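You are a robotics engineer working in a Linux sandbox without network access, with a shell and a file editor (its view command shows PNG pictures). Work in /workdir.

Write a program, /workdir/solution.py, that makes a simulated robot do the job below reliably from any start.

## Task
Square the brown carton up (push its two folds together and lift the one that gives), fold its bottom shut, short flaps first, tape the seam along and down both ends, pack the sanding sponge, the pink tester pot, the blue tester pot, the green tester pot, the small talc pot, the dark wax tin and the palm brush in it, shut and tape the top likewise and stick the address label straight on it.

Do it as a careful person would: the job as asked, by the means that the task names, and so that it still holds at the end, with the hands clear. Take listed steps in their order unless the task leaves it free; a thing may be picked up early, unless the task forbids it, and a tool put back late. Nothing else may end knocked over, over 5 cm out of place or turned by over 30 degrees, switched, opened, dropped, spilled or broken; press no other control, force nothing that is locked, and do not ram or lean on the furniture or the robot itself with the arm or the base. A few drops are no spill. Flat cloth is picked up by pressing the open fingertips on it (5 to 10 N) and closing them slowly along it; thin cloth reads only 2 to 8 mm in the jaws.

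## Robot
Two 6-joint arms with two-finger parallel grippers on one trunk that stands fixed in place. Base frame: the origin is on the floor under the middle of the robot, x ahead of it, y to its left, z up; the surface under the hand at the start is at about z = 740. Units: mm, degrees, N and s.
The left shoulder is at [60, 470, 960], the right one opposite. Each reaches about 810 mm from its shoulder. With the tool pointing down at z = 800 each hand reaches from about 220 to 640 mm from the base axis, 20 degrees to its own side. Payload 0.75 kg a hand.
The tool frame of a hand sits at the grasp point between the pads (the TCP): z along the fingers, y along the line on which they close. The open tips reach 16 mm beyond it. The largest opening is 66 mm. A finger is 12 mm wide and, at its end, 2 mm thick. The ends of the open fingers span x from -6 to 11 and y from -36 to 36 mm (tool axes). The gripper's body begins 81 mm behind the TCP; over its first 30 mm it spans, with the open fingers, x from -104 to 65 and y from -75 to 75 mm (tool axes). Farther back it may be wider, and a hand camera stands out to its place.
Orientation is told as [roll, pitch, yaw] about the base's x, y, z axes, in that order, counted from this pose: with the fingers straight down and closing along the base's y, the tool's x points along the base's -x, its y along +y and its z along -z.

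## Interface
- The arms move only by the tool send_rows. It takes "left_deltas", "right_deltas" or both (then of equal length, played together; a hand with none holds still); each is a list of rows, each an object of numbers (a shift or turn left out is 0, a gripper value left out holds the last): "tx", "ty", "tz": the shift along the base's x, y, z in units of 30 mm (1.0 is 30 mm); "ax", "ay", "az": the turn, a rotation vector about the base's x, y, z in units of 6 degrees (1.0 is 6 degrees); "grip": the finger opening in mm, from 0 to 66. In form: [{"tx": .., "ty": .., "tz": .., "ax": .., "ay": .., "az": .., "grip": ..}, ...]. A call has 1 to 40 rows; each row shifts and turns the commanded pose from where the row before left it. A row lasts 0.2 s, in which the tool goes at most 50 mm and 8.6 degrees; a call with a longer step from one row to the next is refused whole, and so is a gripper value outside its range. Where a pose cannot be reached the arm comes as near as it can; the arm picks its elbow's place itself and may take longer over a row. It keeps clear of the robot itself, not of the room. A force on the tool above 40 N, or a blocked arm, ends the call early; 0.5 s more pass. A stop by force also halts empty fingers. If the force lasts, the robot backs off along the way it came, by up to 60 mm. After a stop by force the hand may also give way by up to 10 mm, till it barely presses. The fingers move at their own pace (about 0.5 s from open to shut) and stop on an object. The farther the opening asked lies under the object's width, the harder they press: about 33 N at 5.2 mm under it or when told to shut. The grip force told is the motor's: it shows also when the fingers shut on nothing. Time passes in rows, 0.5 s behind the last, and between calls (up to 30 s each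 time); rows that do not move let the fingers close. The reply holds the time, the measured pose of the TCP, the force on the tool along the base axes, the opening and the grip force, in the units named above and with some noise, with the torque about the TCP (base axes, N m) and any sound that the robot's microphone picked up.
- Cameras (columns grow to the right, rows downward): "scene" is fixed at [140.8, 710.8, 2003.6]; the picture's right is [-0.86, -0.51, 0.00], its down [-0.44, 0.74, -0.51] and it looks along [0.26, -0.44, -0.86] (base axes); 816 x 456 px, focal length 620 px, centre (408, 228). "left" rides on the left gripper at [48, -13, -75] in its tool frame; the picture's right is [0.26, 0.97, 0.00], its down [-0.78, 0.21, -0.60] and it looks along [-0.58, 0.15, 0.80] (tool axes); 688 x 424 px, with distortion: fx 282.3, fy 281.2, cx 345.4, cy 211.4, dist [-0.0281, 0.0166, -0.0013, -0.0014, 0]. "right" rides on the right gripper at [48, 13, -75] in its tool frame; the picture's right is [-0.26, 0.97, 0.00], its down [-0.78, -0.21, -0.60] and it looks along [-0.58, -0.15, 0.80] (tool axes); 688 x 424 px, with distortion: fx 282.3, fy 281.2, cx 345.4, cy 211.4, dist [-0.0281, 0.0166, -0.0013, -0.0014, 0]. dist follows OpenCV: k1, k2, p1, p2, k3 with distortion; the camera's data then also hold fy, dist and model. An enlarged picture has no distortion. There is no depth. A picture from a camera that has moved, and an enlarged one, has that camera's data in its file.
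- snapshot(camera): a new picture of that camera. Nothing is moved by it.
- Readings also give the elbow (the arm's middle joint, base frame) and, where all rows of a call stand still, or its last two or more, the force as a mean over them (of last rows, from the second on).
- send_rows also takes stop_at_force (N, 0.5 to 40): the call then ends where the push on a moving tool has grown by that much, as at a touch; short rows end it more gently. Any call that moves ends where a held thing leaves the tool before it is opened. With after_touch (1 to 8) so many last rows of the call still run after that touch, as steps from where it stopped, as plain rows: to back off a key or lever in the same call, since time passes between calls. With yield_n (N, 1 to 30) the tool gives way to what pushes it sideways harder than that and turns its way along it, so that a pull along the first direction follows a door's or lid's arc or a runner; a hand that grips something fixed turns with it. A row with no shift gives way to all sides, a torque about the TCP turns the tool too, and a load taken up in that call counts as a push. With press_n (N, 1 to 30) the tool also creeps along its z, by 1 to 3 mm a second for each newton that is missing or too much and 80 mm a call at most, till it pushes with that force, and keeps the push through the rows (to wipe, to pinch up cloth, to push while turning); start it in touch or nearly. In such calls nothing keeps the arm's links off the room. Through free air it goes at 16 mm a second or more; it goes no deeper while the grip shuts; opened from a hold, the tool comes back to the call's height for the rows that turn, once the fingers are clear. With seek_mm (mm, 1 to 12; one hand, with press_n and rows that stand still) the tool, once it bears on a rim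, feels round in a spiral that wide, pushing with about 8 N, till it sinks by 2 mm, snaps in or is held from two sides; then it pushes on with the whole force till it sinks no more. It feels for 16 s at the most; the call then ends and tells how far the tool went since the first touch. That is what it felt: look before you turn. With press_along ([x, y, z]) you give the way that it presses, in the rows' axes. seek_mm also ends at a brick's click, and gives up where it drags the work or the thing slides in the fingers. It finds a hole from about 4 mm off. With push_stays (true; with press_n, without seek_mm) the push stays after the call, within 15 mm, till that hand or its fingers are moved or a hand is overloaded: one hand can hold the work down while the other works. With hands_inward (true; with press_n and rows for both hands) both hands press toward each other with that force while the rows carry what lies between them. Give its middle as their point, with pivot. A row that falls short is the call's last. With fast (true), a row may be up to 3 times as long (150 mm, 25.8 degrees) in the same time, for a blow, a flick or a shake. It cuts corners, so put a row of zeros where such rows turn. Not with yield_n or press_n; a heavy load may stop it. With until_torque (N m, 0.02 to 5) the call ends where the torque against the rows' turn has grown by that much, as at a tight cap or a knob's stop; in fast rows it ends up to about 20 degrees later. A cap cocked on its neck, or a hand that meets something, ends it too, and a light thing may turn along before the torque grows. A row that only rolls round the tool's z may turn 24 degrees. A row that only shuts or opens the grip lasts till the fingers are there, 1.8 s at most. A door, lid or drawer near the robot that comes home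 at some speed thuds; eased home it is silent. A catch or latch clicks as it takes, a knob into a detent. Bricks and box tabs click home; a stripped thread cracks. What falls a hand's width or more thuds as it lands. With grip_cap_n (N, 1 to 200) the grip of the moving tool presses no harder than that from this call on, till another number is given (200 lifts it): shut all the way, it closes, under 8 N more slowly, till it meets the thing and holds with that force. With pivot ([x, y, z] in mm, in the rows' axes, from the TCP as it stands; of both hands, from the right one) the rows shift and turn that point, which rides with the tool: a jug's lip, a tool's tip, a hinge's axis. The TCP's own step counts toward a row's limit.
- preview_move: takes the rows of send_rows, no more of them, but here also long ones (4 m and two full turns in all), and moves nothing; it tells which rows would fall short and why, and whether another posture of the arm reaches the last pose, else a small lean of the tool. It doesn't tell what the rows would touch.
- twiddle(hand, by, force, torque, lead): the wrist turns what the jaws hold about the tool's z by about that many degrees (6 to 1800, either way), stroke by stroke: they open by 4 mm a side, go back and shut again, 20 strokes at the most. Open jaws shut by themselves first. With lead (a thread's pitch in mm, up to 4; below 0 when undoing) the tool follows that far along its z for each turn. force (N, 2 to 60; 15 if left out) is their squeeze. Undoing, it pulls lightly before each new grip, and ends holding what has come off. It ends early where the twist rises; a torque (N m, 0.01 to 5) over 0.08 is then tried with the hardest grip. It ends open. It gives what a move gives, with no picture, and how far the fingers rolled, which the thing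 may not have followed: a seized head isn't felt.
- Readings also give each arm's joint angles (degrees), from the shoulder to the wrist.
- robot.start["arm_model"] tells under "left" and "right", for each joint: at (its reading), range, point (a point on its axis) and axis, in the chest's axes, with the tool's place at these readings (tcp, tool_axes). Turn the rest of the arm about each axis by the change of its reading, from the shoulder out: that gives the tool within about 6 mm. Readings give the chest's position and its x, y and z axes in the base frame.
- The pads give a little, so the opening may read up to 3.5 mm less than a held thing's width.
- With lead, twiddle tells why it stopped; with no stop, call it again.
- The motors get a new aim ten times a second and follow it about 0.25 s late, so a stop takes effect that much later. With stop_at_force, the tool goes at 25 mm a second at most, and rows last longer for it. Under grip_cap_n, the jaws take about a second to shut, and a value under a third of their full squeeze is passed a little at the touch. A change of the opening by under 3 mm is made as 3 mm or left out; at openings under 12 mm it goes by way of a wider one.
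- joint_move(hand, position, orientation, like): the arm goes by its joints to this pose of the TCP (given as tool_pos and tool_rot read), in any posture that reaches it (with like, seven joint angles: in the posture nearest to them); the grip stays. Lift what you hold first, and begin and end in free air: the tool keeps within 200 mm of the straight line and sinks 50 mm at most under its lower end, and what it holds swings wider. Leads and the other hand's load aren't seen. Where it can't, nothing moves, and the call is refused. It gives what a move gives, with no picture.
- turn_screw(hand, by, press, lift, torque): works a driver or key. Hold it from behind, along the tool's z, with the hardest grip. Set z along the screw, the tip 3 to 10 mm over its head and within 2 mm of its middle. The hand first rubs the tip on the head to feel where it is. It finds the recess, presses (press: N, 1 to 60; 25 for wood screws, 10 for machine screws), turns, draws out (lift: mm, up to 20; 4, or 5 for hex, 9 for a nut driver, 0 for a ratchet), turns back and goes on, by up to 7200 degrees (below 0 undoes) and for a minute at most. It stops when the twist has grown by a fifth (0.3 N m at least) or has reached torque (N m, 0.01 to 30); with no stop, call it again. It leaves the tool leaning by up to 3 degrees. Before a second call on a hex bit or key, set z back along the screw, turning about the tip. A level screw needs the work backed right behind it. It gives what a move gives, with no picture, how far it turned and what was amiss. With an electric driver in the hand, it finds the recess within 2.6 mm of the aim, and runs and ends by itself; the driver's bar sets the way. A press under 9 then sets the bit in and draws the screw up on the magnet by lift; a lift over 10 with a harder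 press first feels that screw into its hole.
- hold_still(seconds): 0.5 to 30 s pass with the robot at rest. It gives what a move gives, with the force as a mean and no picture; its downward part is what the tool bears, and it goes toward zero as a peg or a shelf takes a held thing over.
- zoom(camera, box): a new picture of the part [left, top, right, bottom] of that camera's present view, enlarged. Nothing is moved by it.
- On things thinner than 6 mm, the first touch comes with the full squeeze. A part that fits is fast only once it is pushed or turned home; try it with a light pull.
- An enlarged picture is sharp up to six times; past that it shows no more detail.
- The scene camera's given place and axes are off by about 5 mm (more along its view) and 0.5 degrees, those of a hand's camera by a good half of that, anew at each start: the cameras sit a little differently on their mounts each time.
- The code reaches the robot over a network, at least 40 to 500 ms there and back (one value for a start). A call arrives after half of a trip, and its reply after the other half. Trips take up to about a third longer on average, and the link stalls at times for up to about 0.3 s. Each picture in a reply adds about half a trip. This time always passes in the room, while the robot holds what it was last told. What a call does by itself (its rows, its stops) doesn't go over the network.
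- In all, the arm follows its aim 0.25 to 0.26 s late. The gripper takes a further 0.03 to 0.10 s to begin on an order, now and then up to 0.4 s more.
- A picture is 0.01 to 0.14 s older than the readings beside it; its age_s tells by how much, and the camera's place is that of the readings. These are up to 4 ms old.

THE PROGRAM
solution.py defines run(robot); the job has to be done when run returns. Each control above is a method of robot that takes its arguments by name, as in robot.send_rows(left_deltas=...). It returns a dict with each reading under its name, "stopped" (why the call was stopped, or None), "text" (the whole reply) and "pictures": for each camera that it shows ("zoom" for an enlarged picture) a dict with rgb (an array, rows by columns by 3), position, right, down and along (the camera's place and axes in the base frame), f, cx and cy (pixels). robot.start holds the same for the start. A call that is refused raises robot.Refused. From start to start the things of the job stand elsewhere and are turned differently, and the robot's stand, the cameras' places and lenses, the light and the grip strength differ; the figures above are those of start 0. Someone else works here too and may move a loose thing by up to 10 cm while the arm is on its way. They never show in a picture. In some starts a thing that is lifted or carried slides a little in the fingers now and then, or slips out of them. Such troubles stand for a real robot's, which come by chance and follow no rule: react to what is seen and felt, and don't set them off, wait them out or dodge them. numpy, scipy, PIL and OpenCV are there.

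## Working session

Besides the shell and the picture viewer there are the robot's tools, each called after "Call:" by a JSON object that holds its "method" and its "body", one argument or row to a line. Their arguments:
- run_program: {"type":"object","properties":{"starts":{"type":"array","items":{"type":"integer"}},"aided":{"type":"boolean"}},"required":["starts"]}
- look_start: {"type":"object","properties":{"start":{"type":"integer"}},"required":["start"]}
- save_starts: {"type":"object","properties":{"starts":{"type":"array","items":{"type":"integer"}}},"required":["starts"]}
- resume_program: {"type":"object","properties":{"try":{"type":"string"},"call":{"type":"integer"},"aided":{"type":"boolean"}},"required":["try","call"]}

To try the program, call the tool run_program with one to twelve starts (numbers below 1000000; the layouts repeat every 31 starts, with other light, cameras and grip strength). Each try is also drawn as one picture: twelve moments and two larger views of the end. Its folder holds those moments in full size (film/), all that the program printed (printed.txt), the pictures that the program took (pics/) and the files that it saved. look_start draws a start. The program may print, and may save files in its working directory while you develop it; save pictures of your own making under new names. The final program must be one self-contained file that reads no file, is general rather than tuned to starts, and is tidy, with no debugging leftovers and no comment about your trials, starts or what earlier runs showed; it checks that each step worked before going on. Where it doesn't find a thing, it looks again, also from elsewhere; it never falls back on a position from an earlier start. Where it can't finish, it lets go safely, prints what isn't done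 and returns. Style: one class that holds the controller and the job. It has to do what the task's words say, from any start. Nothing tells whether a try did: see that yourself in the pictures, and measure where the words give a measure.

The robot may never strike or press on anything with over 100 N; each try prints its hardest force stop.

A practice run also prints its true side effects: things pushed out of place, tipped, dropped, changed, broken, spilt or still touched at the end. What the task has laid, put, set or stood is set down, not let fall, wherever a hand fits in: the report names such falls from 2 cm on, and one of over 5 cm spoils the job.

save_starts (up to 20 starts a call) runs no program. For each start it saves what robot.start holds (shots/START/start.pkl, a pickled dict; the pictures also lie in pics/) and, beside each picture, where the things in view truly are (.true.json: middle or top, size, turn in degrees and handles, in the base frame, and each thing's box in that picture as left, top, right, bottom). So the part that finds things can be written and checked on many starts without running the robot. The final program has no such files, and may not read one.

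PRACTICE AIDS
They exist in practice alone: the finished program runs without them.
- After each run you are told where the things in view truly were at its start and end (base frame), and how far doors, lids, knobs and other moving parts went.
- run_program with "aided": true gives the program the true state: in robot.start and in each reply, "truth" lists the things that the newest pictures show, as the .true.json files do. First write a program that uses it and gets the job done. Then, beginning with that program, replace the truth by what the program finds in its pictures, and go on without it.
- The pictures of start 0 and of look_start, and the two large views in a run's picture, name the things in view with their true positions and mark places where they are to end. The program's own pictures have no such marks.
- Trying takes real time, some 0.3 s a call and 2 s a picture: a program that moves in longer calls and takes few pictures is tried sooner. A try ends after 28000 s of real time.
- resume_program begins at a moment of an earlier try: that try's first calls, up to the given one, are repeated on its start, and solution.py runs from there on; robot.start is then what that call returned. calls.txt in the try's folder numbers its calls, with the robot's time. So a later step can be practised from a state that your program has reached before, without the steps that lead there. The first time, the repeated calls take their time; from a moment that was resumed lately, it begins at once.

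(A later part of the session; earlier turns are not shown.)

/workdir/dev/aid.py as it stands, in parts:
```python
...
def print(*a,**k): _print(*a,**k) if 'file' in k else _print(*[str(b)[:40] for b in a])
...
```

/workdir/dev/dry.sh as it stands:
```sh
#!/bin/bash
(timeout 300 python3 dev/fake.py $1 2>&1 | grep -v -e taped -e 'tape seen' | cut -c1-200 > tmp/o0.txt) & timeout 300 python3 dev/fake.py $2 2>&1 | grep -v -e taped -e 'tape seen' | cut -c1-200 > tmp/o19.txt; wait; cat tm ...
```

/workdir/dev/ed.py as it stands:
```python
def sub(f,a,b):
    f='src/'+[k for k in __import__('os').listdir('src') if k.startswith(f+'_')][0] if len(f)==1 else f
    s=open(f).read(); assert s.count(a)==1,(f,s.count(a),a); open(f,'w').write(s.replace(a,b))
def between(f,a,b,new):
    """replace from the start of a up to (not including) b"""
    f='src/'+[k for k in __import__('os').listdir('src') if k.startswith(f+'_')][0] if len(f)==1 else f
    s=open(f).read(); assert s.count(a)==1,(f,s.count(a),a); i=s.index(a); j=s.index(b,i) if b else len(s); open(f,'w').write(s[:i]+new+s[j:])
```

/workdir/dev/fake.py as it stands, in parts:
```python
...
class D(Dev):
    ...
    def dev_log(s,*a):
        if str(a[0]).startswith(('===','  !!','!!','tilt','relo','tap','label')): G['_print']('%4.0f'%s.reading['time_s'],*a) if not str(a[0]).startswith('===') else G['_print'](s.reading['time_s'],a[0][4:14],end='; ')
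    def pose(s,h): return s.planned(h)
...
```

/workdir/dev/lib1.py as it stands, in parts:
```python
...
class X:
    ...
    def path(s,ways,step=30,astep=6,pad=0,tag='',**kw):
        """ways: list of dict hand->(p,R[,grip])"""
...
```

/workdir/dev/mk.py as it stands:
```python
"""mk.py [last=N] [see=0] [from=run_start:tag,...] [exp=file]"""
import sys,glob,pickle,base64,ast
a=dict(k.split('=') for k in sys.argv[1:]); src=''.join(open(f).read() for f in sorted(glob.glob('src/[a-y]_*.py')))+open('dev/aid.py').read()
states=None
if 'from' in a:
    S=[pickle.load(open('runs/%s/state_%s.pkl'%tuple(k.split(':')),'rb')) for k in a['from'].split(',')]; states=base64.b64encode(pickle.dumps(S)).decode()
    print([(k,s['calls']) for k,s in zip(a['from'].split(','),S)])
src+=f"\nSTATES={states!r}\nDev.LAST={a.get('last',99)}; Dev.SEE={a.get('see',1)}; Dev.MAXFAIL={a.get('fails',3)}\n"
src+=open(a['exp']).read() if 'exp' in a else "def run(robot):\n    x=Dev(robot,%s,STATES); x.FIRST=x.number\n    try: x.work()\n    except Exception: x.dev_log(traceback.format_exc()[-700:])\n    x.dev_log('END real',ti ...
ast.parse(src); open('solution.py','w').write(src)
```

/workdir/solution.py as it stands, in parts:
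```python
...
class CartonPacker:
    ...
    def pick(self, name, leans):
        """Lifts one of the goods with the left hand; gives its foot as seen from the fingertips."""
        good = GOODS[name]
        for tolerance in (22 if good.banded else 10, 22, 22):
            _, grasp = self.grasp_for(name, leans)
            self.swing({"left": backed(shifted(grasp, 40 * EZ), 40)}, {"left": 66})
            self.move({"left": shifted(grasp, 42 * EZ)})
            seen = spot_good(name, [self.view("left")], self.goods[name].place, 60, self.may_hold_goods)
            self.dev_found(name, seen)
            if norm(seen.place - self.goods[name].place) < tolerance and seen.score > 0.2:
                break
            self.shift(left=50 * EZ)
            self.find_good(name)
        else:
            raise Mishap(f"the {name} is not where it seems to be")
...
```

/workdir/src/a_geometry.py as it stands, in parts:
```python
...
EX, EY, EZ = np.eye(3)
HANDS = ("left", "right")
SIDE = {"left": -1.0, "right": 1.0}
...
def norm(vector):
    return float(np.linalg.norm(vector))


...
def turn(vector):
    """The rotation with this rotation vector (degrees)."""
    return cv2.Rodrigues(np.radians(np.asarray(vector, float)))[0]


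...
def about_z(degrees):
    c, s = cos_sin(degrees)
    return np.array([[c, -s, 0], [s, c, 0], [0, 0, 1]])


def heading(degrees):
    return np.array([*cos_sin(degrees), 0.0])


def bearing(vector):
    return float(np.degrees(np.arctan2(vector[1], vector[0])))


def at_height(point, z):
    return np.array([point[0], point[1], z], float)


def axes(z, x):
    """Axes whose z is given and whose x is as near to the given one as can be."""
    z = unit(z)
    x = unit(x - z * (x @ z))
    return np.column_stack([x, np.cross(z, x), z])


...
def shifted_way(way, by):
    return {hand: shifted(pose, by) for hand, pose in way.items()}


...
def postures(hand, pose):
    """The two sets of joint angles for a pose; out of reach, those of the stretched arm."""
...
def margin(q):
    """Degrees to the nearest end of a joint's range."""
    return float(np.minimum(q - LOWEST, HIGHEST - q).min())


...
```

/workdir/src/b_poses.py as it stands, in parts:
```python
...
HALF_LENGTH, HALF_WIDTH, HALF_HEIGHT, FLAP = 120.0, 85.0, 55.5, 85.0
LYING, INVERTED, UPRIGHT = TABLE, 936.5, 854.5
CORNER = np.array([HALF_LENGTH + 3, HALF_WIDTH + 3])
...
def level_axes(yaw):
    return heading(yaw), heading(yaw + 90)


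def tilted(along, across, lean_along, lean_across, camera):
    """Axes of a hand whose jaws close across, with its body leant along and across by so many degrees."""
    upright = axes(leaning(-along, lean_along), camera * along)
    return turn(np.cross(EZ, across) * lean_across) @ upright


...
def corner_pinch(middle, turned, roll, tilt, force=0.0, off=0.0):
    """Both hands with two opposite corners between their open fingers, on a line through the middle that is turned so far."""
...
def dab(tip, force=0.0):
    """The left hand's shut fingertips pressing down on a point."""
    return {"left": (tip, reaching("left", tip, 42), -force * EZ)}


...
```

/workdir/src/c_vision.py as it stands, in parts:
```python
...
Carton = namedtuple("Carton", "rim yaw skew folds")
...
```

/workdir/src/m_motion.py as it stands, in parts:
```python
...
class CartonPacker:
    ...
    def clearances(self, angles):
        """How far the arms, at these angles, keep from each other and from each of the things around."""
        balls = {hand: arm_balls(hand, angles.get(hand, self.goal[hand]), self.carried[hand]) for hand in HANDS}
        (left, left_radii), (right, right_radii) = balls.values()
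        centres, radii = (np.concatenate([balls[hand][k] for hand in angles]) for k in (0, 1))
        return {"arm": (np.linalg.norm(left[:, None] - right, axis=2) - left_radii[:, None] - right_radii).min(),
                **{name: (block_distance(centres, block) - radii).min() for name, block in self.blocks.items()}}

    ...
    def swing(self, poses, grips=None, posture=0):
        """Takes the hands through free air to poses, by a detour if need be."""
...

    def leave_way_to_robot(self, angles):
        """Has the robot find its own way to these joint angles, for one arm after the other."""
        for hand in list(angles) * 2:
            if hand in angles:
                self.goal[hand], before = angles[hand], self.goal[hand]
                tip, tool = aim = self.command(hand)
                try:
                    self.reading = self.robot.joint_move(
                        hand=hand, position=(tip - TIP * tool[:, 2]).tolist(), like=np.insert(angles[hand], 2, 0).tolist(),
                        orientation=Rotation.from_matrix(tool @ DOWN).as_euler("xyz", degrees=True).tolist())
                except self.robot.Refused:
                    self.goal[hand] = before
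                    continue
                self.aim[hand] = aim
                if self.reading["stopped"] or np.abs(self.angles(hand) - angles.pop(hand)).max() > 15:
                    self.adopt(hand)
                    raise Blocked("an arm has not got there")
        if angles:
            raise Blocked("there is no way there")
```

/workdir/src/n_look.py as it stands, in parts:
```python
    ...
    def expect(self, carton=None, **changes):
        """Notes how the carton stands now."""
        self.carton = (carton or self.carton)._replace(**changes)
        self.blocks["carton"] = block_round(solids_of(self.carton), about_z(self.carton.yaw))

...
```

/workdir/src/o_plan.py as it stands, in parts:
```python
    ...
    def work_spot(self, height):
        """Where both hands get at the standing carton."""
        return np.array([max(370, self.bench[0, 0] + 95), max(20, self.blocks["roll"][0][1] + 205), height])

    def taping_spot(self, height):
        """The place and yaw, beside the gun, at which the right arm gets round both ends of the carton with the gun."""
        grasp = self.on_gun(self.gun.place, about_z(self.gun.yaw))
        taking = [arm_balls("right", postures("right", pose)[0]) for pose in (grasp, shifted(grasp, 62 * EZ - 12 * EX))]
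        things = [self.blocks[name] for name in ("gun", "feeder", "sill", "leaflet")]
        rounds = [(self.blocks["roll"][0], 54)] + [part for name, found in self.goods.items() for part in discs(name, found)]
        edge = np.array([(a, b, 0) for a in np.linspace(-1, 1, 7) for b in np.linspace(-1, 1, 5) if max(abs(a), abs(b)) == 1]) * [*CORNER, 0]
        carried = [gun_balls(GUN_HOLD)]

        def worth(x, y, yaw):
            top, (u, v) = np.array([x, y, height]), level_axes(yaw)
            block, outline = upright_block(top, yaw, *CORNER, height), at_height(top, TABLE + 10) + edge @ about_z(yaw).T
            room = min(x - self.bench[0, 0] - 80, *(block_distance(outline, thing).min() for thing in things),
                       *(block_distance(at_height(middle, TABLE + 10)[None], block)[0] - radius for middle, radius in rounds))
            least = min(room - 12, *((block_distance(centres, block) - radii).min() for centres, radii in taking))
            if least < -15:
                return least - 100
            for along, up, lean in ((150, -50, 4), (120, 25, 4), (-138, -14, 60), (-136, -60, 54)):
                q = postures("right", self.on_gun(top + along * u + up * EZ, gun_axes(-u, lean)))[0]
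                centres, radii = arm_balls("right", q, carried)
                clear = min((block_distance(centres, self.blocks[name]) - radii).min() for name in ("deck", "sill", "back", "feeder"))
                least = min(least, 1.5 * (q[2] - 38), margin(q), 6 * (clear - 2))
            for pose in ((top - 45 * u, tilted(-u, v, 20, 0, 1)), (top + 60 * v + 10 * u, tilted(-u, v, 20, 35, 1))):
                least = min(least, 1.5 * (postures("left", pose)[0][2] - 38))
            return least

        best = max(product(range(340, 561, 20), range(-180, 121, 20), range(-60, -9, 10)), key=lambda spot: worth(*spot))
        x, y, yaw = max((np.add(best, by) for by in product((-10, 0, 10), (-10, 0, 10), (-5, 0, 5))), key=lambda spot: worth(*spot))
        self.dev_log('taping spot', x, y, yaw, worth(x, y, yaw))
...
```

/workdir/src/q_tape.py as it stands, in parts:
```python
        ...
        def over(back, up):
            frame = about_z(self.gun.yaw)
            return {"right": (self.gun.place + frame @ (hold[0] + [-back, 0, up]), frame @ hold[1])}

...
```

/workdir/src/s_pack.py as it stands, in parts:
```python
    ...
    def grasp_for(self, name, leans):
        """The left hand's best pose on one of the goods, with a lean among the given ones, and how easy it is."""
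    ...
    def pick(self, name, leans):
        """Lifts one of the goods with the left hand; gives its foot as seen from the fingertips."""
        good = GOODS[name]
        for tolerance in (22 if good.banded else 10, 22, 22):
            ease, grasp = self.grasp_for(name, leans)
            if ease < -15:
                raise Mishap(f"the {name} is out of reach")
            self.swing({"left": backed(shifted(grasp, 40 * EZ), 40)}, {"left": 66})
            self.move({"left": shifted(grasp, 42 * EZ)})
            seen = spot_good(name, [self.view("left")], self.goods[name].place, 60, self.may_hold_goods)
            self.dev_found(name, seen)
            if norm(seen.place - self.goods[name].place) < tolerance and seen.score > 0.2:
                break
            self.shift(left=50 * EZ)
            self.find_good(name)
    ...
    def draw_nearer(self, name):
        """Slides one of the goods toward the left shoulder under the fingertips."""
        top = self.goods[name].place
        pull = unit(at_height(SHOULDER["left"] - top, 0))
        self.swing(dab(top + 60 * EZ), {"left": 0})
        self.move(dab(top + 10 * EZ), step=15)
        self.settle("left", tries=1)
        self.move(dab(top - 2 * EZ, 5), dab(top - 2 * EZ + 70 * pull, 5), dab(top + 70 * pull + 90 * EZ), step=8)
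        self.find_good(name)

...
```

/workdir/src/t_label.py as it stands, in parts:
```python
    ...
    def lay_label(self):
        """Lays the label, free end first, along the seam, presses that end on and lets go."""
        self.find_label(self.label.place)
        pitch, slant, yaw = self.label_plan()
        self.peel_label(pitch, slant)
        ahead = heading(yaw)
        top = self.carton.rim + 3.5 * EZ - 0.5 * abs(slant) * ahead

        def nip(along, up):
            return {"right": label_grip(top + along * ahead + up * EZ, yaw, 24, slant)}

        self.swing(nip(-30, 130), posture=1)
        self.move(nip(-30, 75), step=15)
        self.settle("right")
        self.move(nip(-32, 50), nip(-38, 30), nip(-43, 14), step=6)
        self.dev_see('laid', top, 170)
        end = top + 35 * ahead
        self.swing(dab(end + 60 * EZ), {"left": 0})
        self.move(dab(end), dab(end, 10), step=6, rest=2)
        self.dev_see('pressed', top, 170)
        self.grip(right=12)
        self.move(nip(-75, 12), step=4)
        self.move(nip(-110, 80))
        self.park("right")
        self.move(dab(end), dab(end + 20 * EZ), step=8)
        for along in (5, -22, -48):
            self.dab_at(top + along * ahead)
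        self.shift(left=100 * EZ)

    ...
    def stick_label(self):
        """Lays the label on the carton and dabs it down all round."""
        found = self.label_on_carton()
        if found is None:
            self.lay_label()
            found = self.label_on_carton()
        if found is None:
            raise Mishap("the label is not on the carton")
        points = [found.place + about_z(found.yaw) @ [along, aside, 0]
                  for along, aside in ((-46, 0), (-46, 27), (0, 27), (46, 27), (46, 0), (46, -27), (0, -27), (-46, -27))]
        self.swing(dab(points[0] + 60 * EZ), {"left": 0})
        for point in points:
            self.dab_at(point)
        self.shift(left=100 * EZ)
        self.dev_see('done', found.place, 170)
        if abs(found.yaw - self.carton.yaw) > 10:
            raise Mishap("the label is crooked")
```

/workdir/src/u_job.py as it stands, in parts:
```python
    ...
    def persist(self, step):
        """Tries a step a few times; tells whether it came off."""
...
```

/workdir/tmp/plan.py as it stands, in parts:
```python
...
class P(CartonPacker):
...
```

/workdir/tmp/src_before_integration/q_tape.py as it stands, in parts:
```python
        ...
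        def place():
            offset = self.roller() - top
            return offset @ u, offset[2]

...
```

```bash
cd /workdir && python3 dev/mk.py sec=2300 fails=5 && (dev/dry.sh 7 0; dev/dry.sh 19 4) 2>&1 | grep -v reloc | cut -c1-150
```

```text
 174 tilt 40 -0.029400015597843776
 296 taping spot 340 40 -20 6.150198614088453
 303   !! limit right [ 45.8  48.3  17.   21.4 121.3  75.9] ['seal', 'shut_long_flaps', 'take_long_flaps', 'move']
 461   !! limit left [  59.3   10.6  155.  -175.7   50.7   -1.2] ['persist', 'persist', 'turn_over', 'move']
 466   !! limit left [  59.3    8.1  155.  -175.5   48.1   -1.4] ['persist', 'persist', 'turn_over', 'move']
 467   !! limit left [  18.7   17.9  139.6 -243.1   79.4   20. ] ['persist', 'persist', 'turn_over', 'move']
 470   !! limit left [  18.7   17.9  139.6 -243.1   79.4   15.4] ['persist', 'persist', 'turn_over', 'move']
 474   !! limit left [  18.7   17.9  139.6 -243.1   79.4  -44.6] ['persist', 'persist', 'turn_over', 'move']
 477   !! limit left [  18.7   17.9  139.6 -243.1   79.4 -104.6] ['persist', 'persist', 'turn_over', 'move']
 480   !! limit left [  22.4   12.4  137.2 -254.9   52.4 -147.4] ['persist', 'persist', 'turn_over', 'move']
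 484   !! limit left [  24.6   20.8  135.8 -251.6   47.4 -153.7] ['persist', 'persist', 'turn_over', 'move']
 486   !! limit left [  24.6   25.3  135.4 -248.2   48.8 -158.8] ['persist', 'persist', 'turn_over', 'move']
 488   !! limit left [  16.5   -8.5  134.1 -301.7   48.1 -102.1] ['persist', 'persist', 'turn_over', 'move']
 491   !! limit left [  16.9   -8.5  133.4 -294.3   48.5 -100.1] ['find_carton', 'tour', 'swing', 'glide']
 870 taping spot 450
 876   !! limit right [ 37.2  58.2  17.   19.8 111.6  73.5] ['seal', 'shut_long_flaps', 'take_long_flaps', 'move']
1029 label plan (25, -25, -30.0) 11.01765947823362
END 1147.6 calls 499 pics 137 cpu 8.814633332
 197 tilt 36 10.877543677977748
 321 taping spot 420 -50 -35 30.00494317352335
 8
1021 label plan (25, -10, -30.0) 15.416666666666666
END 1142.9 calls 508 pics 138 cpu 9.557957782
 267 tilt 52 -29.542706720115348
 277   !! limit right [ 32.2  53.   30.2  49.6 128.2  43.2] ['persist', 'persist', 'stand', 'move']
 283   !! limit right [ 32.2  52.8  31.3  49.1 127.6  42.3] ['persist', 'persist', 'stand', 'move']
 415 taping spot 350 -30 -25 37.457959142234216
 565   !! limit left [ 58.6  -4.2 149.8 175.5  20.7   3.1] ['turn_over', 'approach', 'swing', 'glide']
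 572   !! limit left [ 58.6  12.2 151.1 177.7  48.3   0.7] ['persist', 'persist', 'turn_over', 'move']
 574   !! limit left [ 59.   16.2 141.9 177.9  43.1   0.9] ['persist', 'persist', 'turn_over', 'move']
 580   !! limit left [ 59.   14.3 141.9 177.8  41.2   1. ] ['persist', 'persist', 'turn_over', 'move']
 994 taping spot 420 -30 -35 12.78956618776585
1155 label plan (46, -15, -35.0) 2.4324207117297565
END 1305.2 calls 571 pics 145 cpu 9.998575556
 206 tilt 48 4.443408439289556
 354 taping spot 350 -50 -25 42.234286727133025
 502   !! limit left [  61.3   -1.5  146.4 -178.3   19.9   -1.2] ['turn_over', 'approach', 'swing', 'glide']
 514   !! limit left [  61.3   13.7  147.6 -179.1   46.3   -0.3] ['persist', 'persist', 'turn_over', 'move']
 516   !! limit left [  61.2   17.8  138.2 -179.2   41.    -0.4] ['persist', 'persist', 'turn_over', 'move']
 521   !! limit left [  61.2   16.   138.2 -179.1   39.3   -0.4] ['persist', 'persist', 'turn_over', 'move']
 523   !! limit left [  23.7   18.8  137.6 -238.5   77.1   20. ] ['persist', 'persist', 'turn_over', 'move']
 526   !! limit left [  23.7   18.8  137.6 -238.5   77.1   15.4] ['persist', 'persist', 'turn_over', 'move']
 530   !! limit left [  23.7   18.8  137.6 -238.5   77.1  -44.6] ['persist', 'persist', 'turn_over', 'move']
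 533   !! limit left [  23.7   18.8  137.6 -238.5   77.1 -104.6] ['persist', 'persist', 'turn_over', 'move']
 536   !! limit left [  27.1   13.7  135.  -251.1   49.8 -147.1] ['persist', 'persist', 'turn_over', 'move']
 540   !! limit left [  29.1   21.8  133.4 -248.2   45.2 -152.7] ['persist', 'persist', 'turn_over', 'move']
 542   !! limit left [  29.1   26.2  133.  -244.7   46.7 -157.7] ['persist', 'persist', 'turn_over', 'move']
 543   !! limit left [  21.7   -7.   132.5 -300.9   44.5  -98.9] ['persist', 'persist', 'turn_over', 'move']
 547   !! limit left [  21.4   -6.5  131.5 -293.5   45.7  -96.9] ['find_carton', 'tour', 'swing', 'glide']
 904 taping spot 430
1062 label plan (39, -15, -35.0) 10.125
END 1205.3 calls 531 pics 142 cpu 9.392217898
```

```bash
cd /workdir && cat > tmp/p4.py <<'EOF'
import sys; sys.argv=['x']; exec(open('tmp/plan.py').read().split("if __name__")[0])
def hold(rim,yaw,radius=32):
    (u, v), lean = level_axes(yaw), 20 + 0.2 * (radius - 32)
    return {"left": (rim + (HALF_WIDTH) * v - 45 * u + radius * EZ, tilted(-u, v, lean, 0, 1)),"right": (rim - (HALF_WIDTH) * v + 58 * u + (radius + 15) * EZ, tilted(u, v, 20, 0, -1))}
for H,rim,spot,yaw in ((INVERTED,(370,40),(340,40),-20),(UPRIGHT,(370,40),(450,20),-30),(INVERTED,(370,20),(410,-30),-30),(UPRIGHT,(390,20),(440,10),-30)):
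    rim=at_height(rim,H); spot=at_height(spot,H)
    for h in HANDS: print(h,[ (postures(h,hold(rim+(spot-rim)*s,-90+(yaw+90)*s**.6)[h])[0][[2,4]].round().astype(int).tolist()) for s in np.linspace(0,1,9)])
for x,y,yaw in ((360,-10,-30),(350,-30,-25),(370,-30,-30),(410,-30,-30),(340,40,-20),(380,40,-25),(400,40,-30),(370,-70,-35),(380,-50,-30)):
    low=np.array([x,y,INVERTED-74.5]); first=yaw-bearing(CORNER)
    print(x,y,yaw,*[postures(h,w[h])[0].round().astype(int) for w in (shifted_way(corner_pinch(low,first,0,35,off=65),30*EZ),corner_pinch(low,first,0,25)) for h in HANDS])
EOF
python3 tmp/p4.py
```

```text
left [[63, 75], [81, 63], [88, 59], [93, 56], [97, 55], [99, 55], [101, 56], [102, 57], [103, 58]]
right [[82, 65], [79, 72], [75, 78], [71, 82], [66, 87], [61, 91], [56, 96], [50, 100], [43, 105]]
left [[73, 62], [84, 53], [88, 49], [89, 47], [90, 46], [90, 46], [90, 46], [89, 47], [88, 48]]
right [[92, 51], [88, 59], [83, 64], [78, 70], [71, 75], [64, 81], [56, 87], [45, 93], [30, 102]]
left [[58, 76], [71, 67], [75, 63], [77, 62], [78, 61], [78, 61], [78, 61], [77, 62], [76, 63]]
right [[87, 63], [85, 70], [81, 75], [78, 80], [74, 84], [69, 88], [64, 92], [59, 96], [54, 100]]
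left [[62, 66], [76, 56], [81, 52], [84, 49], [86, 48], [87, 47], [88, 47], [88, 47], [88, 48]]
right [[93, 51], [89, 59], [85, 65], [79, 70], [74, 75], [67, 80], [60, 85], [52, 90], [42, 96]]
360 -10 -30 [ 44  -5 150 136  25  29] [15 34 89 55 79 58] [ 48  16 143 157  45   9] [21 40 91 68 76 50]
350 -30 -25 [ 59  -4 150 175  21   3] [14 37 83 52 84 57] [ 59  16 142 178  43   1] [19 42 88 64 82 50]
370 -30 -30 [ 46  -1 146 138  24  28] [12 35 87 54 81 57] [ 49  18 138 158  42  10] [18 40 90 67 79 50]
410 -30 -30 [ 39   3 140 124  26  37] [11 41 74 53 85 62] [ 43  20 133 148  41  15] [17 46 78 65 82 55]
340 40 -20 [  60  -16  162 -169   21   -7] [23 45 68 53 86 65] [  59   11  155 -176   51   -1] [28 49 72 65 83 59]
380 40 -25 [ 38 -10 156 134  26  29] [20 46 66 54 85 67] [ 42  13 149 158  48   7] [25 51 69 66 81 61]
400 40 -30 [ 26  -4 150 111  34  40] [19 43 71 56 80 67] [ 33  15 143 139  48  15] [24 49 73 68 77 61]
370 -70 -35 [ 46   5 138 125  25  38] [ 7 29 98 55 79 53] [ 49  22 130 148  39  16] [ 13  35 101  68  77  45]
380 -50 -30 [ 48   2 142 139  23  28] [10 36 85 53 83 57] [ 50  20 134 158  40  10] [15 41 89 65 81 50]
```

```bash
cd /workdir && cat > tmp/e.py <<'EOF'
import sys; sys.path.insert(0,'dev')
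from ed import *
sub('o','''                least = min(least, 1.5 * (postures("left", pose)[0][2] - 38))
''','''                least = min(least, 1.5 * (postures("left", pose)[0][2] - 38))
            if height == INVERTED:
                pinch = corner_pinch(top - 74.5 * EZ, yaw - bearing(CORNER), 0, 25)["left"]
                least = min(least, 3 * (166 - postures("left", pinch)[0][3] % 360))
''')
sub('o','at which the right arm gets round both ends of the carton with the gun."""','at which the arms get round both ends of the carton and can then turn it over."""')
EOF
python3 tmp/e.py; python3 dev/mk.py sec=2300 fails=5; cat dev/dry.sh; for s in 0 1 2 3 4 5 6 7 8 9 10 11 12 13 14 15 16 17 18 19; do echo $s; done | xargs -P 2 -I{} sh -c 'python3 dev/fake.py {} > tmp/dry{}.txt 2>&1'; for s in $(seq 0 19); do echo "#$s $(sed 's/[0-9.]* [0-9]* [a-z ]*; //g' tmp/dry$s.txt | grep -v reloc | grep -v "'stand'" | sed -e 's/\[.persist., .persist.,//; s/\(\.[0-9]\)[0-9]*/\1/g; s/taping spot/ts/; s/label plan/lp/; s/  */ /g; s/calls.*//' | tr '\n' '|' | cut -c1-420)"; done
```

```text
#!/bin/bash
(timeout 300 python3 dev/fake.py $1 2>&1 | grep -v -e taped -e 'tape seen' | cut -c1-200 > tmp/o0.txt) & timeout 300 python3 dev/fake.py $2 2>&1 | grep -v -e taped -e 'tape seen' | cut -c1-200 > tmp/o19.txt; wait; cat tmp/o0.txt tmp/o19.txt | sed 's/[0-9.]* [0-9]* [a-z ]*; //g'
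#0  197 tilt 36 10.8| 321 ts 420 -50 -35 30.0| 459 taped True ['rip', 'rip', 'rip', 'rip', 'rip', 'rip', 'rip', 'rip', 'rip', 'rip', 'rip', 'rip', 'rip', 'rip', 'rip', 'rip', 'rip', 'rip', 'rip', 'rip', 'rip', 'rip', 'rip', 'rip', 'rip', 'rip', 'rip', 'rip', 'rip', 'rip', 'rip', 'rip', 'rip', 'rip', 'rip', 'rip', 'rip', 'rip', 'rip', 'rip', 'rip', 'rip', 'snap', 'snap', 'snap', 'snap', 'snap', 'snap', 'rip', 'rip', 'rip
#1  178 tilt 48 2.4| 325 ts 330 -100 -40 30.8| 468 taped True ['rip', 'rip', 'rip', 'rip', 'rip', 'rip', 'rip', 'rip', 'rip', 'rip', 'rip', 'rip', 'rip', 'rip', 'rip', 'rip', 'rip', 'rip', 'rip', 'rip', 'rip', 'rip', 'rip', 'rip', 'rip', 'rip', 'rip', 'rip', 'rip', 'rip', 'rip', 'rip', 'rip', 'rip', 'rip', 'rip', 'rip', 'rip', 'rip', 'rip', 'rip', 'rip', 'snap', 'snap', 'snap', 'snap', 'snap', 'snap', 'rip', 'rip', 'rip
#2  189 tilt 48 4.4| 340 ts 330 -100 -40 30.8| 483 taped True ['rip', 'rip', 'rip', 'rip', 'rip', 'rip', 'rip', 'rip', 'rip', 'rip', 'rip', 'rip', 'rip', 'rip', 'rip', 'rip', 'rip', 'rip', 'rip', 'rip', 'rip', 'rip', 'rip', 'rip', 'rip', 'rip', 'rip', 'rip', 'rip', 'rip', 'rip', 'rip', 'rip', 'rip', 'rip', 'rip', 'rip', 'rip', 'rip', 'rip', 'rip', 'rip', 'snap', 'snap', 'snap', 'snap', 'snap', 'snap', 'rip', 'rip', 'rip
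#3  200 tilt 44 15.4| 321 ts 380 -20 -30 29.8| 463 taped True ['rip', 'rip', 'rip', 'rip', 'rip', 'rip', 'rip', 'rip', 'rip', 'rip', 'rip', 'rip', 'rip', 'rip', 'rip', 'rip', 'rip', 'rip', 'rip', 'rip', 'rip', 'rip', 'rip', 'rip', 'rip', 'rip', 'rip', 'rip', 'rip', 'rip', 'rip', 'rip', 'rip', 'rip', 'rip', 'rip', 'rip', 'rip', 'rip', 'rip', 'rip', 'rip', 'snap', 'snap', 'snap', 'snap', 'snap', 'snap', 'rip', 'rip', 'rip
#4  206 tilt 48 4.4| 354 ts 390 -40 -30 33.1| 494 taped True ['rip', 'rip', 'rip', 'rip', 'rip', 'rip', 'rip', 'rip', 'rip', 'rip', 'rip', 'rip', 'rip', 'rip', 'rip', 'rip', 'rip', 'rip', 'rip', 'rip', 'rip', 'rip', 'rip', 'rip', 'rip', 'rip', 'rip', 'rip', 'rip', 'rip', 'rip', 'rip', 'rip', 'rip', 'rip', 'rip', 'rip', 'rip', 'rip', 'rip', 'rip', 'rip', 'snap', 'snap', 'snap', 'snap', 'snap', 'snap', 'rip', 'rip', 'rip'
#5  134 tilt 44 15.4| 260 ts 380 0 -30 14.7| 402 taped True ['rip', 'rip', 'rip', 'rip', 'rip', 'rip', 'rip', 'rip', 'rip', 'rip', 'rip', 'rip', 'rip', 'rip', 'rip', 'rip', 'rip', 'rip', 'rip', 'rip', 'rip', 'rip', 'rip', 'rip', 'rip', 'rip', 'rip', 'rip', 'rip', 'rip', 'rip', 'rip', 'rip', 'rip', 'rip', 'rip', 'rip', 'rip', 'rip', 'rip', 'rip', 'rip', 'snap', 'snap', 'snap', 'snap', 'snap', 'snap', 'rip', 'rip', 'rip',
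#6  196 tilt 48 4.4| 354 ts 330 -100 -40 30.8| 497 taped True ['rip', 'rip', 'rip', 'rip', 'rip', 'rip', 'rip', 'rip', 'rip', 'rip', 'rip', 'rip', 'rip', 'rip', 'rip', 'rip', 'rip', 'rip', 'rip', 'rip', 'rip', 'rip', 'rip', 'rip', 'rip', 'rip', 'rip', 'rip', 'rip', 'rip', 'rip', 'rip', 'rip', 'rip', 'rip', 'rip', 'rip', 'rip', 'rip', 'rip', 'rip', 'rip', 'snap', 'snap', 'snap', 'snap', 'snap', 'snap', 'rip', 'rip', 'rip
#7  174 tilt 40 -0.0| 296 ts 420 20 -30 -13.7| 302 !! limit right [ 39.1 52.6 17. 20.9 116.3 77.4] ['seal', 'shut_long_flaps', 'take_long_flaps', 'move']| 361 !! limit right [ 35.8 42.7 19.4 16.8 70.6 -24.7] ['persist', 'seal', 'tape', 'move']| 410 !! limit right [ 83.9 43.2 17. -34.9 77.3 6.4] ['persist', 'seal', 'tape', 'move']| 438 taped True ['rip', 'rip', 'rip', 'rip', 'rip', 'rip', 'rip', 'rip', 'rip', 'rip', 'rip
#8  205 tilt 48 4.4| 327 ts 360 0 -30 9.6| 470 taped True ['rip', 'rip', 'rip', 'rip', 'rip', 'rip', 'rip', 'rip', 'rip', 'rip', 'rip', 'rip', 'rip', 'rip', 'rip', 'rip', 'rip', 'rip', 'rip', 'rip', 'rip', 'rip', 'rip', 'rip', 'rip', 'rip', 'rip', 'rip', 'rip', 'rip', 'rip', 'rip', 'rip', 'rip', 'rip', 'rip', 'rip', 'rip', 'rip', 'rip', 'rip', 'rip', 'snap', 'snap', 'snap', 'snap', 'snap', 'snap', 'rip', 'rip', 'rip', '
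#9  162 tilt 44 15.4| 282 ts 360 -20 -30 21.5| 425 taped True ['rip', 'rip', 'rip', 'rip', 'rip', 'rip', 'rip', 'rip', 'rip', 'rip', 'rip', 'rip', 'rip', 'rip', 'rip', 'rip', 'rip', 'rip', 'rip', 'rip', 'rip', 'rip', 'rip', 'rip', 'rip', 'rip', 'rip', 'rip', 'rip', 'rip', 'rip', 'rip', 'rip', 'rip', 'rip', 'rip', 'rip', 'rip', 'rip', 'rip', 'rip', 'rip', 'snap', 'snap', 'snap', 'snap', 'snap', 'snap', 'rip', 'rip', 'rip
#10  152 tilt 44 8.5| 276 ts 390 -30 -30 31.4| 415 taped True ['rip', 'rip', 'rip', 'rip', 'rip', 'rip', 'rip', 'rip', 'rip', 'rip', 'rip', 'rip', 'rip', 'rip', 'rip', 'rip', 'rip', 'rip', 'rip', 'rip', 'rip', 'rip', 'rip', 'rip', 'rip', 'rip', 'rip', 'rip', 'rip', 'rip', 'rip', 'rip', 'rip', 'rip', 'rip', 'rip', 'rip', 'rip', 'rip', 'rip', 'rip', 'rip', 'snap', 'snap', 'snap', 'snap', 'snap', 'snap', 'rip', 'rip', 'rip'
#11  193 tilt 44 15.4| 315 ts 380 -30 -30 31.7| 455 taped True ['rip', 'rip', 'rip', 'rip', 'rip', 'rip', 'rip', 'rip', 'rip', 'rip', 'rip', 'rip', 'rip', 'rip', 'rip', 'rip', 'rip', 'rip', 'rip', 'rip', 'rip', 'rip', 'rip', 'rip', 'rip', 'rip', 'rip', 'rip', 'rip', 'rip', 'rip', 'rip', 'rip', 'rip', 'rip', 'rip', 'rip', 'rip', 'rip', 'rip', 'rip', 'rip', 'snap', 'snap', 'snap', 'snap', 'snap', 'snap', 'rip', 'rip', 'rip
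#12  179 tilt 40 20| 300 ts 390 -10 -30 23.9| 442 taped True ['rip', 'rip', 'rip', 'rip', 'rip', 'rip', 'rip', 'rip', 'rip', 'rip', 'rip', 'rip', 'rip', 'rip', 'rip', 'rip', 'rip', 'rip', 'rip', 'rip', 'rip', 'rip', 'rip', 'rip', 'rip', 'rip', 'rip', 'rip', 'rip', 'rip', 'rip', 'rip', 'rip', 'rip', 'rip', 'rip', 'rip', 'rip', 'rip', 'rip', 'rip', 'rip', 'snap', 'snap', 'snap', 'snap', 'snap', 'snap', 'rip', 'rip', 'rip',
#13  170 tilt 36 10.8| 295 ts 410 -30 -30 18.2| 436 taped True ['rip', 'rip', 'rip', 'rip', 'rip', 'rip', 'rip', 'rip', 'rip', 'rip', 'rip', 'rip', 'rip', 'rip', 'rip', 'rip', 'rip', 'rip', 'rip', 'rip', 'rip', 'rip', 'rip', 'rip', 'rip', 'rip', 'rip', 'rip', 'rip', 'rip', 'rip', 'rip', 'rip', 'rip', 'rip', 'rip', 'rip', 'rip', 'rip', 'rip', 'rip', 'rip', 'snap', 'snap', 'snap', 'snap', 'snap', 'snap', 'rip', 'rip', 'rip
#14  162 tilt 40 20| 283 ts 370 -10 -30 21.4| 424 taped True ['rip', 'rip', 'rip', 'rip', 'rip', 'rip', 'rip', 'rip', 'rip', 'rip', 'rip', 'rip', 'rip', 'rip', 'rip', 'rip', 'rip', 'rip', 'rip', 'rip', 'rip', 'rip', 'rip', 'rip', 'rip', 'rip', 'rip', 'rip', 'rip', 'rip', 'rip', 'rip', 'rip', 'rip', 'rip', 'rip', 'rip', 'rip', 'rip', 'rip', 'rip', 'rip', 'snap', 'snap', 'snap', 'snap', 'snap', 'snap', 'rip', 'rip', 'rip',
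#15  153 tilt 40 16.2| 276 ts 390 -40 -35 19.6| 417 taped True ['rip', 'rip', 'rip', 'rip', 'rip', 'rip', 'rip', 'rip', 'rip', 'rip', 'rip', 'rip', 'rip', 'rip', 'rip', 'rip', 'rip', 'rip', 'rip', 'rip', 'rip', 'rip', 'rip', 'rip', 'rip', 'rip', 'rip', 'rip', 'rip', 'rip', 'rip', 'rip', 'rip', 'rip', 'rip', 'rip', 'rip', 'rip', 'rip', 'rip', 'rip', 'rip', 'snap', 'snap', 'snap', 'snap', 'snap', 'snap', 'rip', 'rip', 'rip
#16  155 tilt 40 20| 278 ts 380 -30 -30 31.7| 418 taped True ['rip', 'rip', 'rip', 'rip', 'rip', 'rip', 'rip', 'rip', 'rip', 'rip', 'rip', 'rip', 'rip', 'rip', 'rip', 'rip', 'rip', 'rip', 'rip', 'rip', 'rip', 'rip', 'rip', 'rip', 'rip', 'rip', 'rip', 'rip', 'rip', 'rip', 'rip', 'rip', 'rip', 'rip', 'rip', 'rip', 'rip', 'rip', 'rip', 'rip', 'rip', 'rip', 'snap', 'snap', 'snap', 'snap', 'snap', 'snap', 'rip', 'rip', 'rip',
#17  158 tilt 48 4.4| 279 ts 380 -30 -30 31.7| 422 taped True ['rip', 'rip', 'rip', 'rip', 'rip', 'rip', 'rip', 'rip', 'rip', 'rip', 'rip', 'rip', 'rip', 'rip', 'rip', 'rip', 'rip', 'rip', 'rip', 'rip', 'rip', 'rip', 'rip', 'rip', 'rip', 'rip', 'rip', 'rip', 'rip', 'rip', 'rip', 'rip', 'rip', 'rip', 'rip', 'rip', 'rip', 'rip', 'rip', 'rip', 'rip', 'rip', 'snap', 'snap', 'snap', 'snap', 'snap', 'snap', 'rip', 'rip', 'rip'
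#18  169 tilt 44 15.4| 292 ts 380 -30 -30 31.7| 432 taped True ['rip', 'rip', 'rip', 'rip', 'rip', 'rip', 'rip', 'rip', 'rip', 'rip', 'rip', 'rip', 'rip', 'rip', 'rip', 'rip', 'rip', 'rip', 'rip', 'rip', 'rip', 'rip', 'rip', 'rip', 'rip', 'rip', 'rip', 'rip', 'rip', 'rip', 'rip', 'rip', 'rip', 'rip', 'rip', 'rip', 'rip', 'rip', 'rip', 'rip', 'rip', 'rip', 'snap', 'snap', 'snap', 'snap', 'snap', 'snap', 'rip', 'rip', 'rip
#19  267 tilt 52 -29.5| 415 ts 380 -20 -30 29.8| 558 taped True ['rip', 'rip', 'rip', 'rip', 'rip', 'rip', 'rip', 'rip', 'rip', 'rip', 'rip', 'rip', 'rip', 'rip', 'rip', 'rip', 'rip', 'rip', 'rip', 'rip', 'rip', 'rip', 'rip', 'rip', 'rip', 'rip', 'rip', 'rip', 'rip', 'rip', 'rip', 'rip', 'rip', 'rip', 'rip', 'rip', 'rip', 'rip', 'rip', 'rip', 'rip', 'rip', 'snap', 'snap', 'snap', 'snap', 'snap', 'snap', 'rip', 'rip', 'ri
```

```bash
cd /workdir && sed -i "s/'tilt','relo','tap','label'/'tilt','relo','taping','label p'/" dev/fake.py; cat > dev/dryall.sh <<'EOF'
#!/bin/bash
[ -z "$NORUN" ] && echo "$@" | tr ' ' '\n' | xargs -P 2 -I{} sh -c 'python3 dev/fake.py {} > tmp/dry{}.txt 2>&1'
for s in "$@"; do echo "#$s $(sed 's/[0-9.]* [0-9]* [a-z ]*; //g' tmp/dry$s.txt | grep -v "reloc\|'stand'\|taped\|tape seen\|tilt\|label seen" | sed -e 's/\[.persist., .persist.,//; s/\(\.[0-9]\)[0-9]*/\1/g; s/taping spot/ts/; s/label plan/lp/; s/  */ /g; s/calls.*//' | tr '\n' '|' | cut -c1-400)"; done
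EOF
chmod +x dev/dryall.sh; NORUN=1 dev/dryall.sh $(seq 0 19)
```

```text
#0  321 ts 420 -50 -35 30.0| 862 ts 450 -50 -30 32.3|1021 lp (25, -10, -30.0) 15.4|END 1142.9 |
#1  325 ts 330 -100 -40 30.8| 860 ts 410 -80 -40 24.1|1019 lp (39, 35, 140.0) 7.6|END 1167.8 |
#2  340 ts 330 -100 -40 30.8| 889 ts 410 -80 -40 24.1|1051 lp (32, 25, 140.0) 11.0|END 1195.8 |
#3  321 ts 380 -20 -30 29.8| 860 ts 450 -50 -30 31.3|1022 lp (32, -10, -30.0) 13.0|END 1143.1 |
#4  354 ts 390 -40 -30 33.1| 886 ts 430 -70 -35 29.3|1044 lp (39, -15, -35.0) 10.1|END 1187.1 |
#5  260 ts 380 0 -30 14.7|Trouble: the sanding sponge is out of reach| 518 !! limit left [ 40.6 28. 46.3 -207.2 -111. 169. ] ['let_go', 'let_go', '<lambda>', 'move']| 520 !! limit left [ 40.6 28. 46.3 -207.2 -111. 169. ] ['let_go', '<lambda>', 'shift', 'move']| 521 !! limit left [ 39.4 28. 47.8 -199.8 -105.4 164.2] ['find_carton', 'tour', 'swing', 'glide']|Trouble: the sanding sponge is out of reach|
#6  354 ts 330 -100 -40 30.8| 930 ts 410 -80 -40 24.1|1092 lp (39, 35, 140.0) 7.6|END 1238.5 |
#7  296 ts 420 20 -30 -13.7| 302 !! limit right [ 39.1 52.6 17. 20.9 116.3 77.4] ['seal', 'shut_long_flaps', 'take_long_flaps', 'move']| 361 !! limit right [ 35.8 42.7 19.4 16.8 70.6 -24.7] ['persist', 'seal', 'tape', 'move']| 410 !! limit right [ 83.9 43.2 17. -34.9 77.3 6.4] ['persist', 'seal', 'tape', 'move']| 853 ts 450 20 -30 3.9| 859 !! limit right [ 37.2 58.2 17. 19.8 111.6 73.5] ['seal', 'shu
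#8  327 ts 360 0 -30 9.6| 890 ts 440 0 -30 21.9|1051 lp (25, -20, -30.0) 11.2|END 1169.9 |
#9  282 ts 360 -20 -30 21.5| 827 ts 440 10 -30 19.4| 833 !! limit right [ 37. 53.9 19.8 20. 113.1 73.8] ['seal', 'shut_long_flaps', 'take_long_flaps', 'move']| 985 lp (25, -20, -30.0) 11.2|END 1107.6 |
#10  276 ts 390 -30 -30 31.4| 826 ts 450 -30 -30 28.5| 985 lp (25, -15, -30.0) 14.7|END 1107.9 |
#11  315 ts 380 -30 -30 31.7| 870 ts 450 -50 -30 32.3|1030 lp (25, -10, -30.0) 15.4|END 1152.2 |
#12  300 ts 390 -10 -30 23.9| 863 ts 440 10 -30 19.3| 870 !! limit right [ 37. 53.9 19.8 20. 113.1 73.8] ['seal', 'shut_long_flaps', 'take_long_flaps', 'move']|1024 lp (25, -20, -30.0) 11.2|END 1145.4 |
#13  295 ts 410 -30 -30 18.2| 836 ts 440 10 -30 19.4| 842 !! limit right [ 37. 53.9 19.8 20. 113.1 73.8] ['seal', 'shut_long_flaps', 'take_long_flaps', 'move']| 996 lp (25, -20, -30.0) 11.2|END 1118.8 |
#14  283 ts 370 -10 -30 21.4| 835 ts 440 10 -30 16.3| 842 !! limit right [ 37. 53.9 19.8 20. 113.1 73.8] ['seal', 'shut_long_flaps', 'take_long_flaps', 'move']| 994 lp (25, -20, -30.0) 11.2|END 1114.0 |
#15  276 ts 390 -40 -35 19.6| 817 ts 440 10 -30 19.4| 823 !! limit right [ 37. 53.9 19.8 20. 113.1 73.8] ['seal', 'shut_long_flaps', 'take_long_flaps', 'move']| 974 lp (25, -20, -30.0) 11.2|END 1094.3 |
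#16  278 ts 380 -30 -30 31.7| 812 ts 450 -50 -30 32.3| 971 lp (25, -10, -30.0) 15.4|END 1093.7 |
#17  279 ts 380 -30 -30 31.7| 840 ts 450 -40 -30 30.4|1000 lp (25, -10, -30.0) 15.4|END 1122.7 |
#18  292 ts 380 -30 -30 31.7| 866 ts 440 -60 -30 30.2|1026 lp (32, -10, -30.0) 13.0|END 1150.1 |
#19  415 ts 380 -20 -30 29.8| 994 ts 420 -30 -35 12.7|1155 lp (46, -15, -35.0) 2.4|END 1305.0 |
```

```bash
cd /workdir && cat > tmp/p5.py <<'EOF'
import sys; sys.argv=['x']; exec(open('tmp/plan.py').read().split("if __name__")[0])
L=(10, -10, 25, -25, 38, -38, 50, -50)
for S in range(20):
    p=P(S); p.expect(Carton(p.work_spot(UPRIGHT),-90,90,np.full(4,-20.))); n='sanding sponge'
    if n not in p.goods: continue
    f=p.goods[n]; e,g=p.grasp_for(n,L); d=dab(f.place)['left']
    print(S,f.place[:2],f.yaw,round(e),postures('left',g)[0].round(),'dab',postures('left',d[:2])[0].round(),{k:round(v) for k,v in p.clearances({'left':postures('left',g)[0]}).items() if v<30})
EOF
python3 tmp/p5.py; grep reloc tmp/dry5.txt | cut -c1-200
```

```text
0 [517. 231.] -39.0 42 [ 26.  38.  94.   4.  38. -16.] dab [  28.   33.  115. -180.   10. -145.] {'carton': 19}
1 [436. 295.] -83.0 51 [ 17.  29. 112.  16.  36. -78.] dab [  25.   24.  138. -180.   24. -148.] {}
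2 [457. 213.] -90.0 44 [  20.   36.  103.   39.   39. -101.] dab [  33.   29.  125. -180.   16. -139.] {'carton': 26}
3 [488. 319.] -6.0 50 [ 22.  30. 110.  -5.  30.  20.] dab [  19.   27.  129. -180.   18. -155.] {}
4 [475. 435.] 151.0 54 [  1.  26. 118.  10.  27. -37.] dab [   5.   24.  137. -180.   23. -174.] {}
5 [595. 347.] -90.0 -18 [  7.  52.  66.  11.  62. -89.] dab [  13.   36.  107. -180.    5. -163.] {'leaflet': -18}
6 [463. 418.] 6.0 55 [ 10.  25. 121.  -7.  24.  21.] dab [   7.   23.  140. -180.   25. -170.] {}
7 [535. 405.] -87.0 15 [  0.  40.  89.  13.  51. -95.] dab [   8.   29.  124. -180.   15. -170.] {'leaflet': 15}
8 [316. 428.] 165.0 35 [  8.  10. 153.  10.   7. -17.] dab [   9.   20.  168.  180.   50. -168.] {}
9 [427. 377.] 69.0 50 [   5.   30.  111.   14.   43. -117.] dab [  14.   21.  145.  180.   29. -161.] {}
10 [550. 302.] 91.0 35 [ 12.  45.  80.  12.  53. -84.] dab [  19.   33.  115.  180.   10. -155.] {}
11 [585. 229.] -102.0 17 [ 19.  59.  52.  11.  68. -87.] dab [  25.   40.  100. -180.    1. -148.] {'leaflet': 17}
12 [560. 380.] 173.0 43 [11. 37. 96. -1. 37.  4.] dab [  10.   32.  117. -180.   11. -166.] {}
13 [635. 355.] -87.0 15 [  5.  60.  48.  11.  70. -85.] dab [11. 41. 97. -0.  0. 15.] {'leaflet': 15}
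14 [585. 355.] -87.0 15 [  6.  49.  71.  12.  58. -87.] dab [  12.   35.  110.  180.    7. -164.] {'leaflet': 15}
15 [554. 552.] 91.0 36 [ -2.  44.  82. -12.  55.  96.] dab [ -9.  31. 119. 180.  12. 167.] {}
16 [590. 295.] -109.0 15 [ 25.  57.  56. -11.  69. 100.] dab [  18.   37.  105.  180.    4. -156.] {'leaflet': 15}
17 [512. 402.] -141.0 47 [ 15.  33. 104. -13.  38.  64.] dab [   9.   27.  129. -180.   18. -169.] {}
18 [389. 269.] 101.0 55 [ 24.  25. 121.  17.  29. -70.] dab [  31.   22.  144.  180.   28. -141.] {}
19 [485. 250.] -97.0 -2 [ 26.  41.  88.  13.  48. 101.] dab [  27.   29.  124. -180.   15. -145.] {'leaflet': -2, 'carton': -4}
 516 !! LET GO Mishap: the sanding sponge is out of reach ['pack', 'relocate', 'pick']
 554 !! LET GO Mishap: the sanding sponge is out of reach ['pack', 'relocate', 'pick']
  File "<string>", line 1877, in relocate
```

```bash
cd /workdir && cat > tmp/e.py <<'EOF'
import sys; sys.path.insert(0,'dev')
from ed import *
sub('s','''            ease, grasp = self.grasp_for(name, leans)
            if ease < -15:
''','''            _, grasp = self.grasp_for(name, leans)
            if margin(postures("left", grasp)[0]) < 0:
''')
sub('s','''        self.swing(dab(top + 60 * EZ), {"left": 0})
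''','''        self.hover_to_dab(top)
''')
sub('t','''        self.swing(dab(end + 60 * EZ), {"left": 0})
''','''        self.hover_to_dab(end)
''')
sub('t','''        self.swing(dab(points[0] + 60 * EZ), {"left": 0})
''','''        self.hover_to_dab(points[0])
''')
sub('m','''    def leave_way_to_robot(''','''    def hover_to_dab(self, point):
        way = dab(point + 60 * EZ)
        self.swing(way, {"left": 0}, posture=int(abs(postures("left", way["left"])[0][3]) > 90))

    def leave_way_to_robot(''')
EOF
python3 tmp/e.py; cat > tmp/p6.py <<'EOF'
import sys; sys.argv=['x']; exec(open('tmp/plan.py').read().split("if __name__")[0])
def cp(middle, turned, tilt, askew, off=0.0):
    poses={}
    for hand in HANDS:
        inward=-SIDE[hand]*heading(turned); 
        corner=middle-inward*norm(CORNER); way=about_z(askew[hand])@inward
        frame=turn(np.cross(EZ,way)*tilt)@axes(way,EZ)
        poses[hand]=(corner+22*inward-off*way,frame)
    return poses
def e(hand,x,y,yaw,a):
    low=np.array([x,y,INVERTED-74.5]); first=yaw-bearing(CORNER); A=dict.fromkeys(HANDS,a); r=[]
    for w in (shifted_way(cp(low,first,35,A,65),30*EZ),cp(low,first,25,A)):
        q=postures(hand,w[hand])[0]; r+=[margin(q),1.5*(q[2]-32)]+([170-q[3]%360] if hand=='left' else [])
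    return min(r)
for yaw in (-15,-30,-45,-60):
  print('yaw',yaw)
  for y in (-130,-40,50,120):
    print(y,' '.join('%d:'%x+'/'.join('%d'%max(e(h,x,y,yaw,a) for a in A) for A in ((0,),(-30,-15,0,15,30)) for h in HANDS).rjust(17) for x in (270,330,390,450,510)))
EOF
python3 tmp/p6.py
```

```text
yaw -15
-130 270:      -93/34/2/46 330:     -82/26/18/39 390:     -70/16/34/32 450:    -56/-22/36/23 510:    -37/-22/31/11
-40 270:      -86/31/8/43 330:     -69/23/24/37 390:     -47/11/39/29 450:    -23/-22/43/20 510:      -3/-22/38/7
50 270:     -90/25/11/38 330:     -59/15/20/32 390:    -19/-22/31/24 450:      0/-22/43/14 510:    12/-22/44/-22
120 270:     -109/17/6/33 330:      -47/5/17/26 390:      3/-22/28/18 450:      16/-22/40/5 510:    27/-22/45/-22
yaw -30
-130 270:     -41/44/44/45 330:     -11/37/41/47 390:       4/29/40/42 450:      20/19/35/35 510:     33/-22/33/26
-40 270:     -23/41/33/47 330:       0/35/43/46 390:      15/27/43/40 450:      29/16/42/33 510:     40/-22/40/24
50 270:      -2/37/24/44 330:      16/30/36/42 390:      25/21/47/35 450:      36/10/46/28 510:     45/-22/45/19
120 270:       1/31/21/41 330:      11/24/33/36 390:      22/15/45/30 450:     34/-10/46/23 510:     46/-22/46/13
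yaw -45
-130 270:      20/38/44/46 330:      35/46/40/46 390:      39/40/39/45 450:      33/32/33/44 510:      26/23/31/37
-40 270:      28/42/46/45 330:      37/45/46/45 390:      45/38/45/44 450:      39/31/39/42 510:      33/21/37/35
50 270:      18/46/41/46 330:      29/40/45/45 390:      41/34/44/43 450:      43/26/43/38 510:      37/16/42/31
120 270:      17/41/37/44 330:      28/35/47/40 390:      40/29/46/38 450:      45/21/45/33 510:       38/9/43/26
yaw -60
-130 270:      42/21/42/41 330:      37/33/41/44 390:      31/45/36/45 450:      23/43/33/45 510:      13/36/27/46
-40 270:      43/23/43/47 330:      43/35/43/47 390:      37/47/42/47 450:      30/41/40/46 510:      21/34/34/43
50 270:      37/32/48/44 330:      47/42/47/43 390:      41/43/46/43 450:      34/37/45/41 510:      25/30/38/35
120 270:      34/36/44/43 330:      46/43/46/43 390:      42/38/47/38 450:      35/32/46/36 510:      27/25/40/30
```

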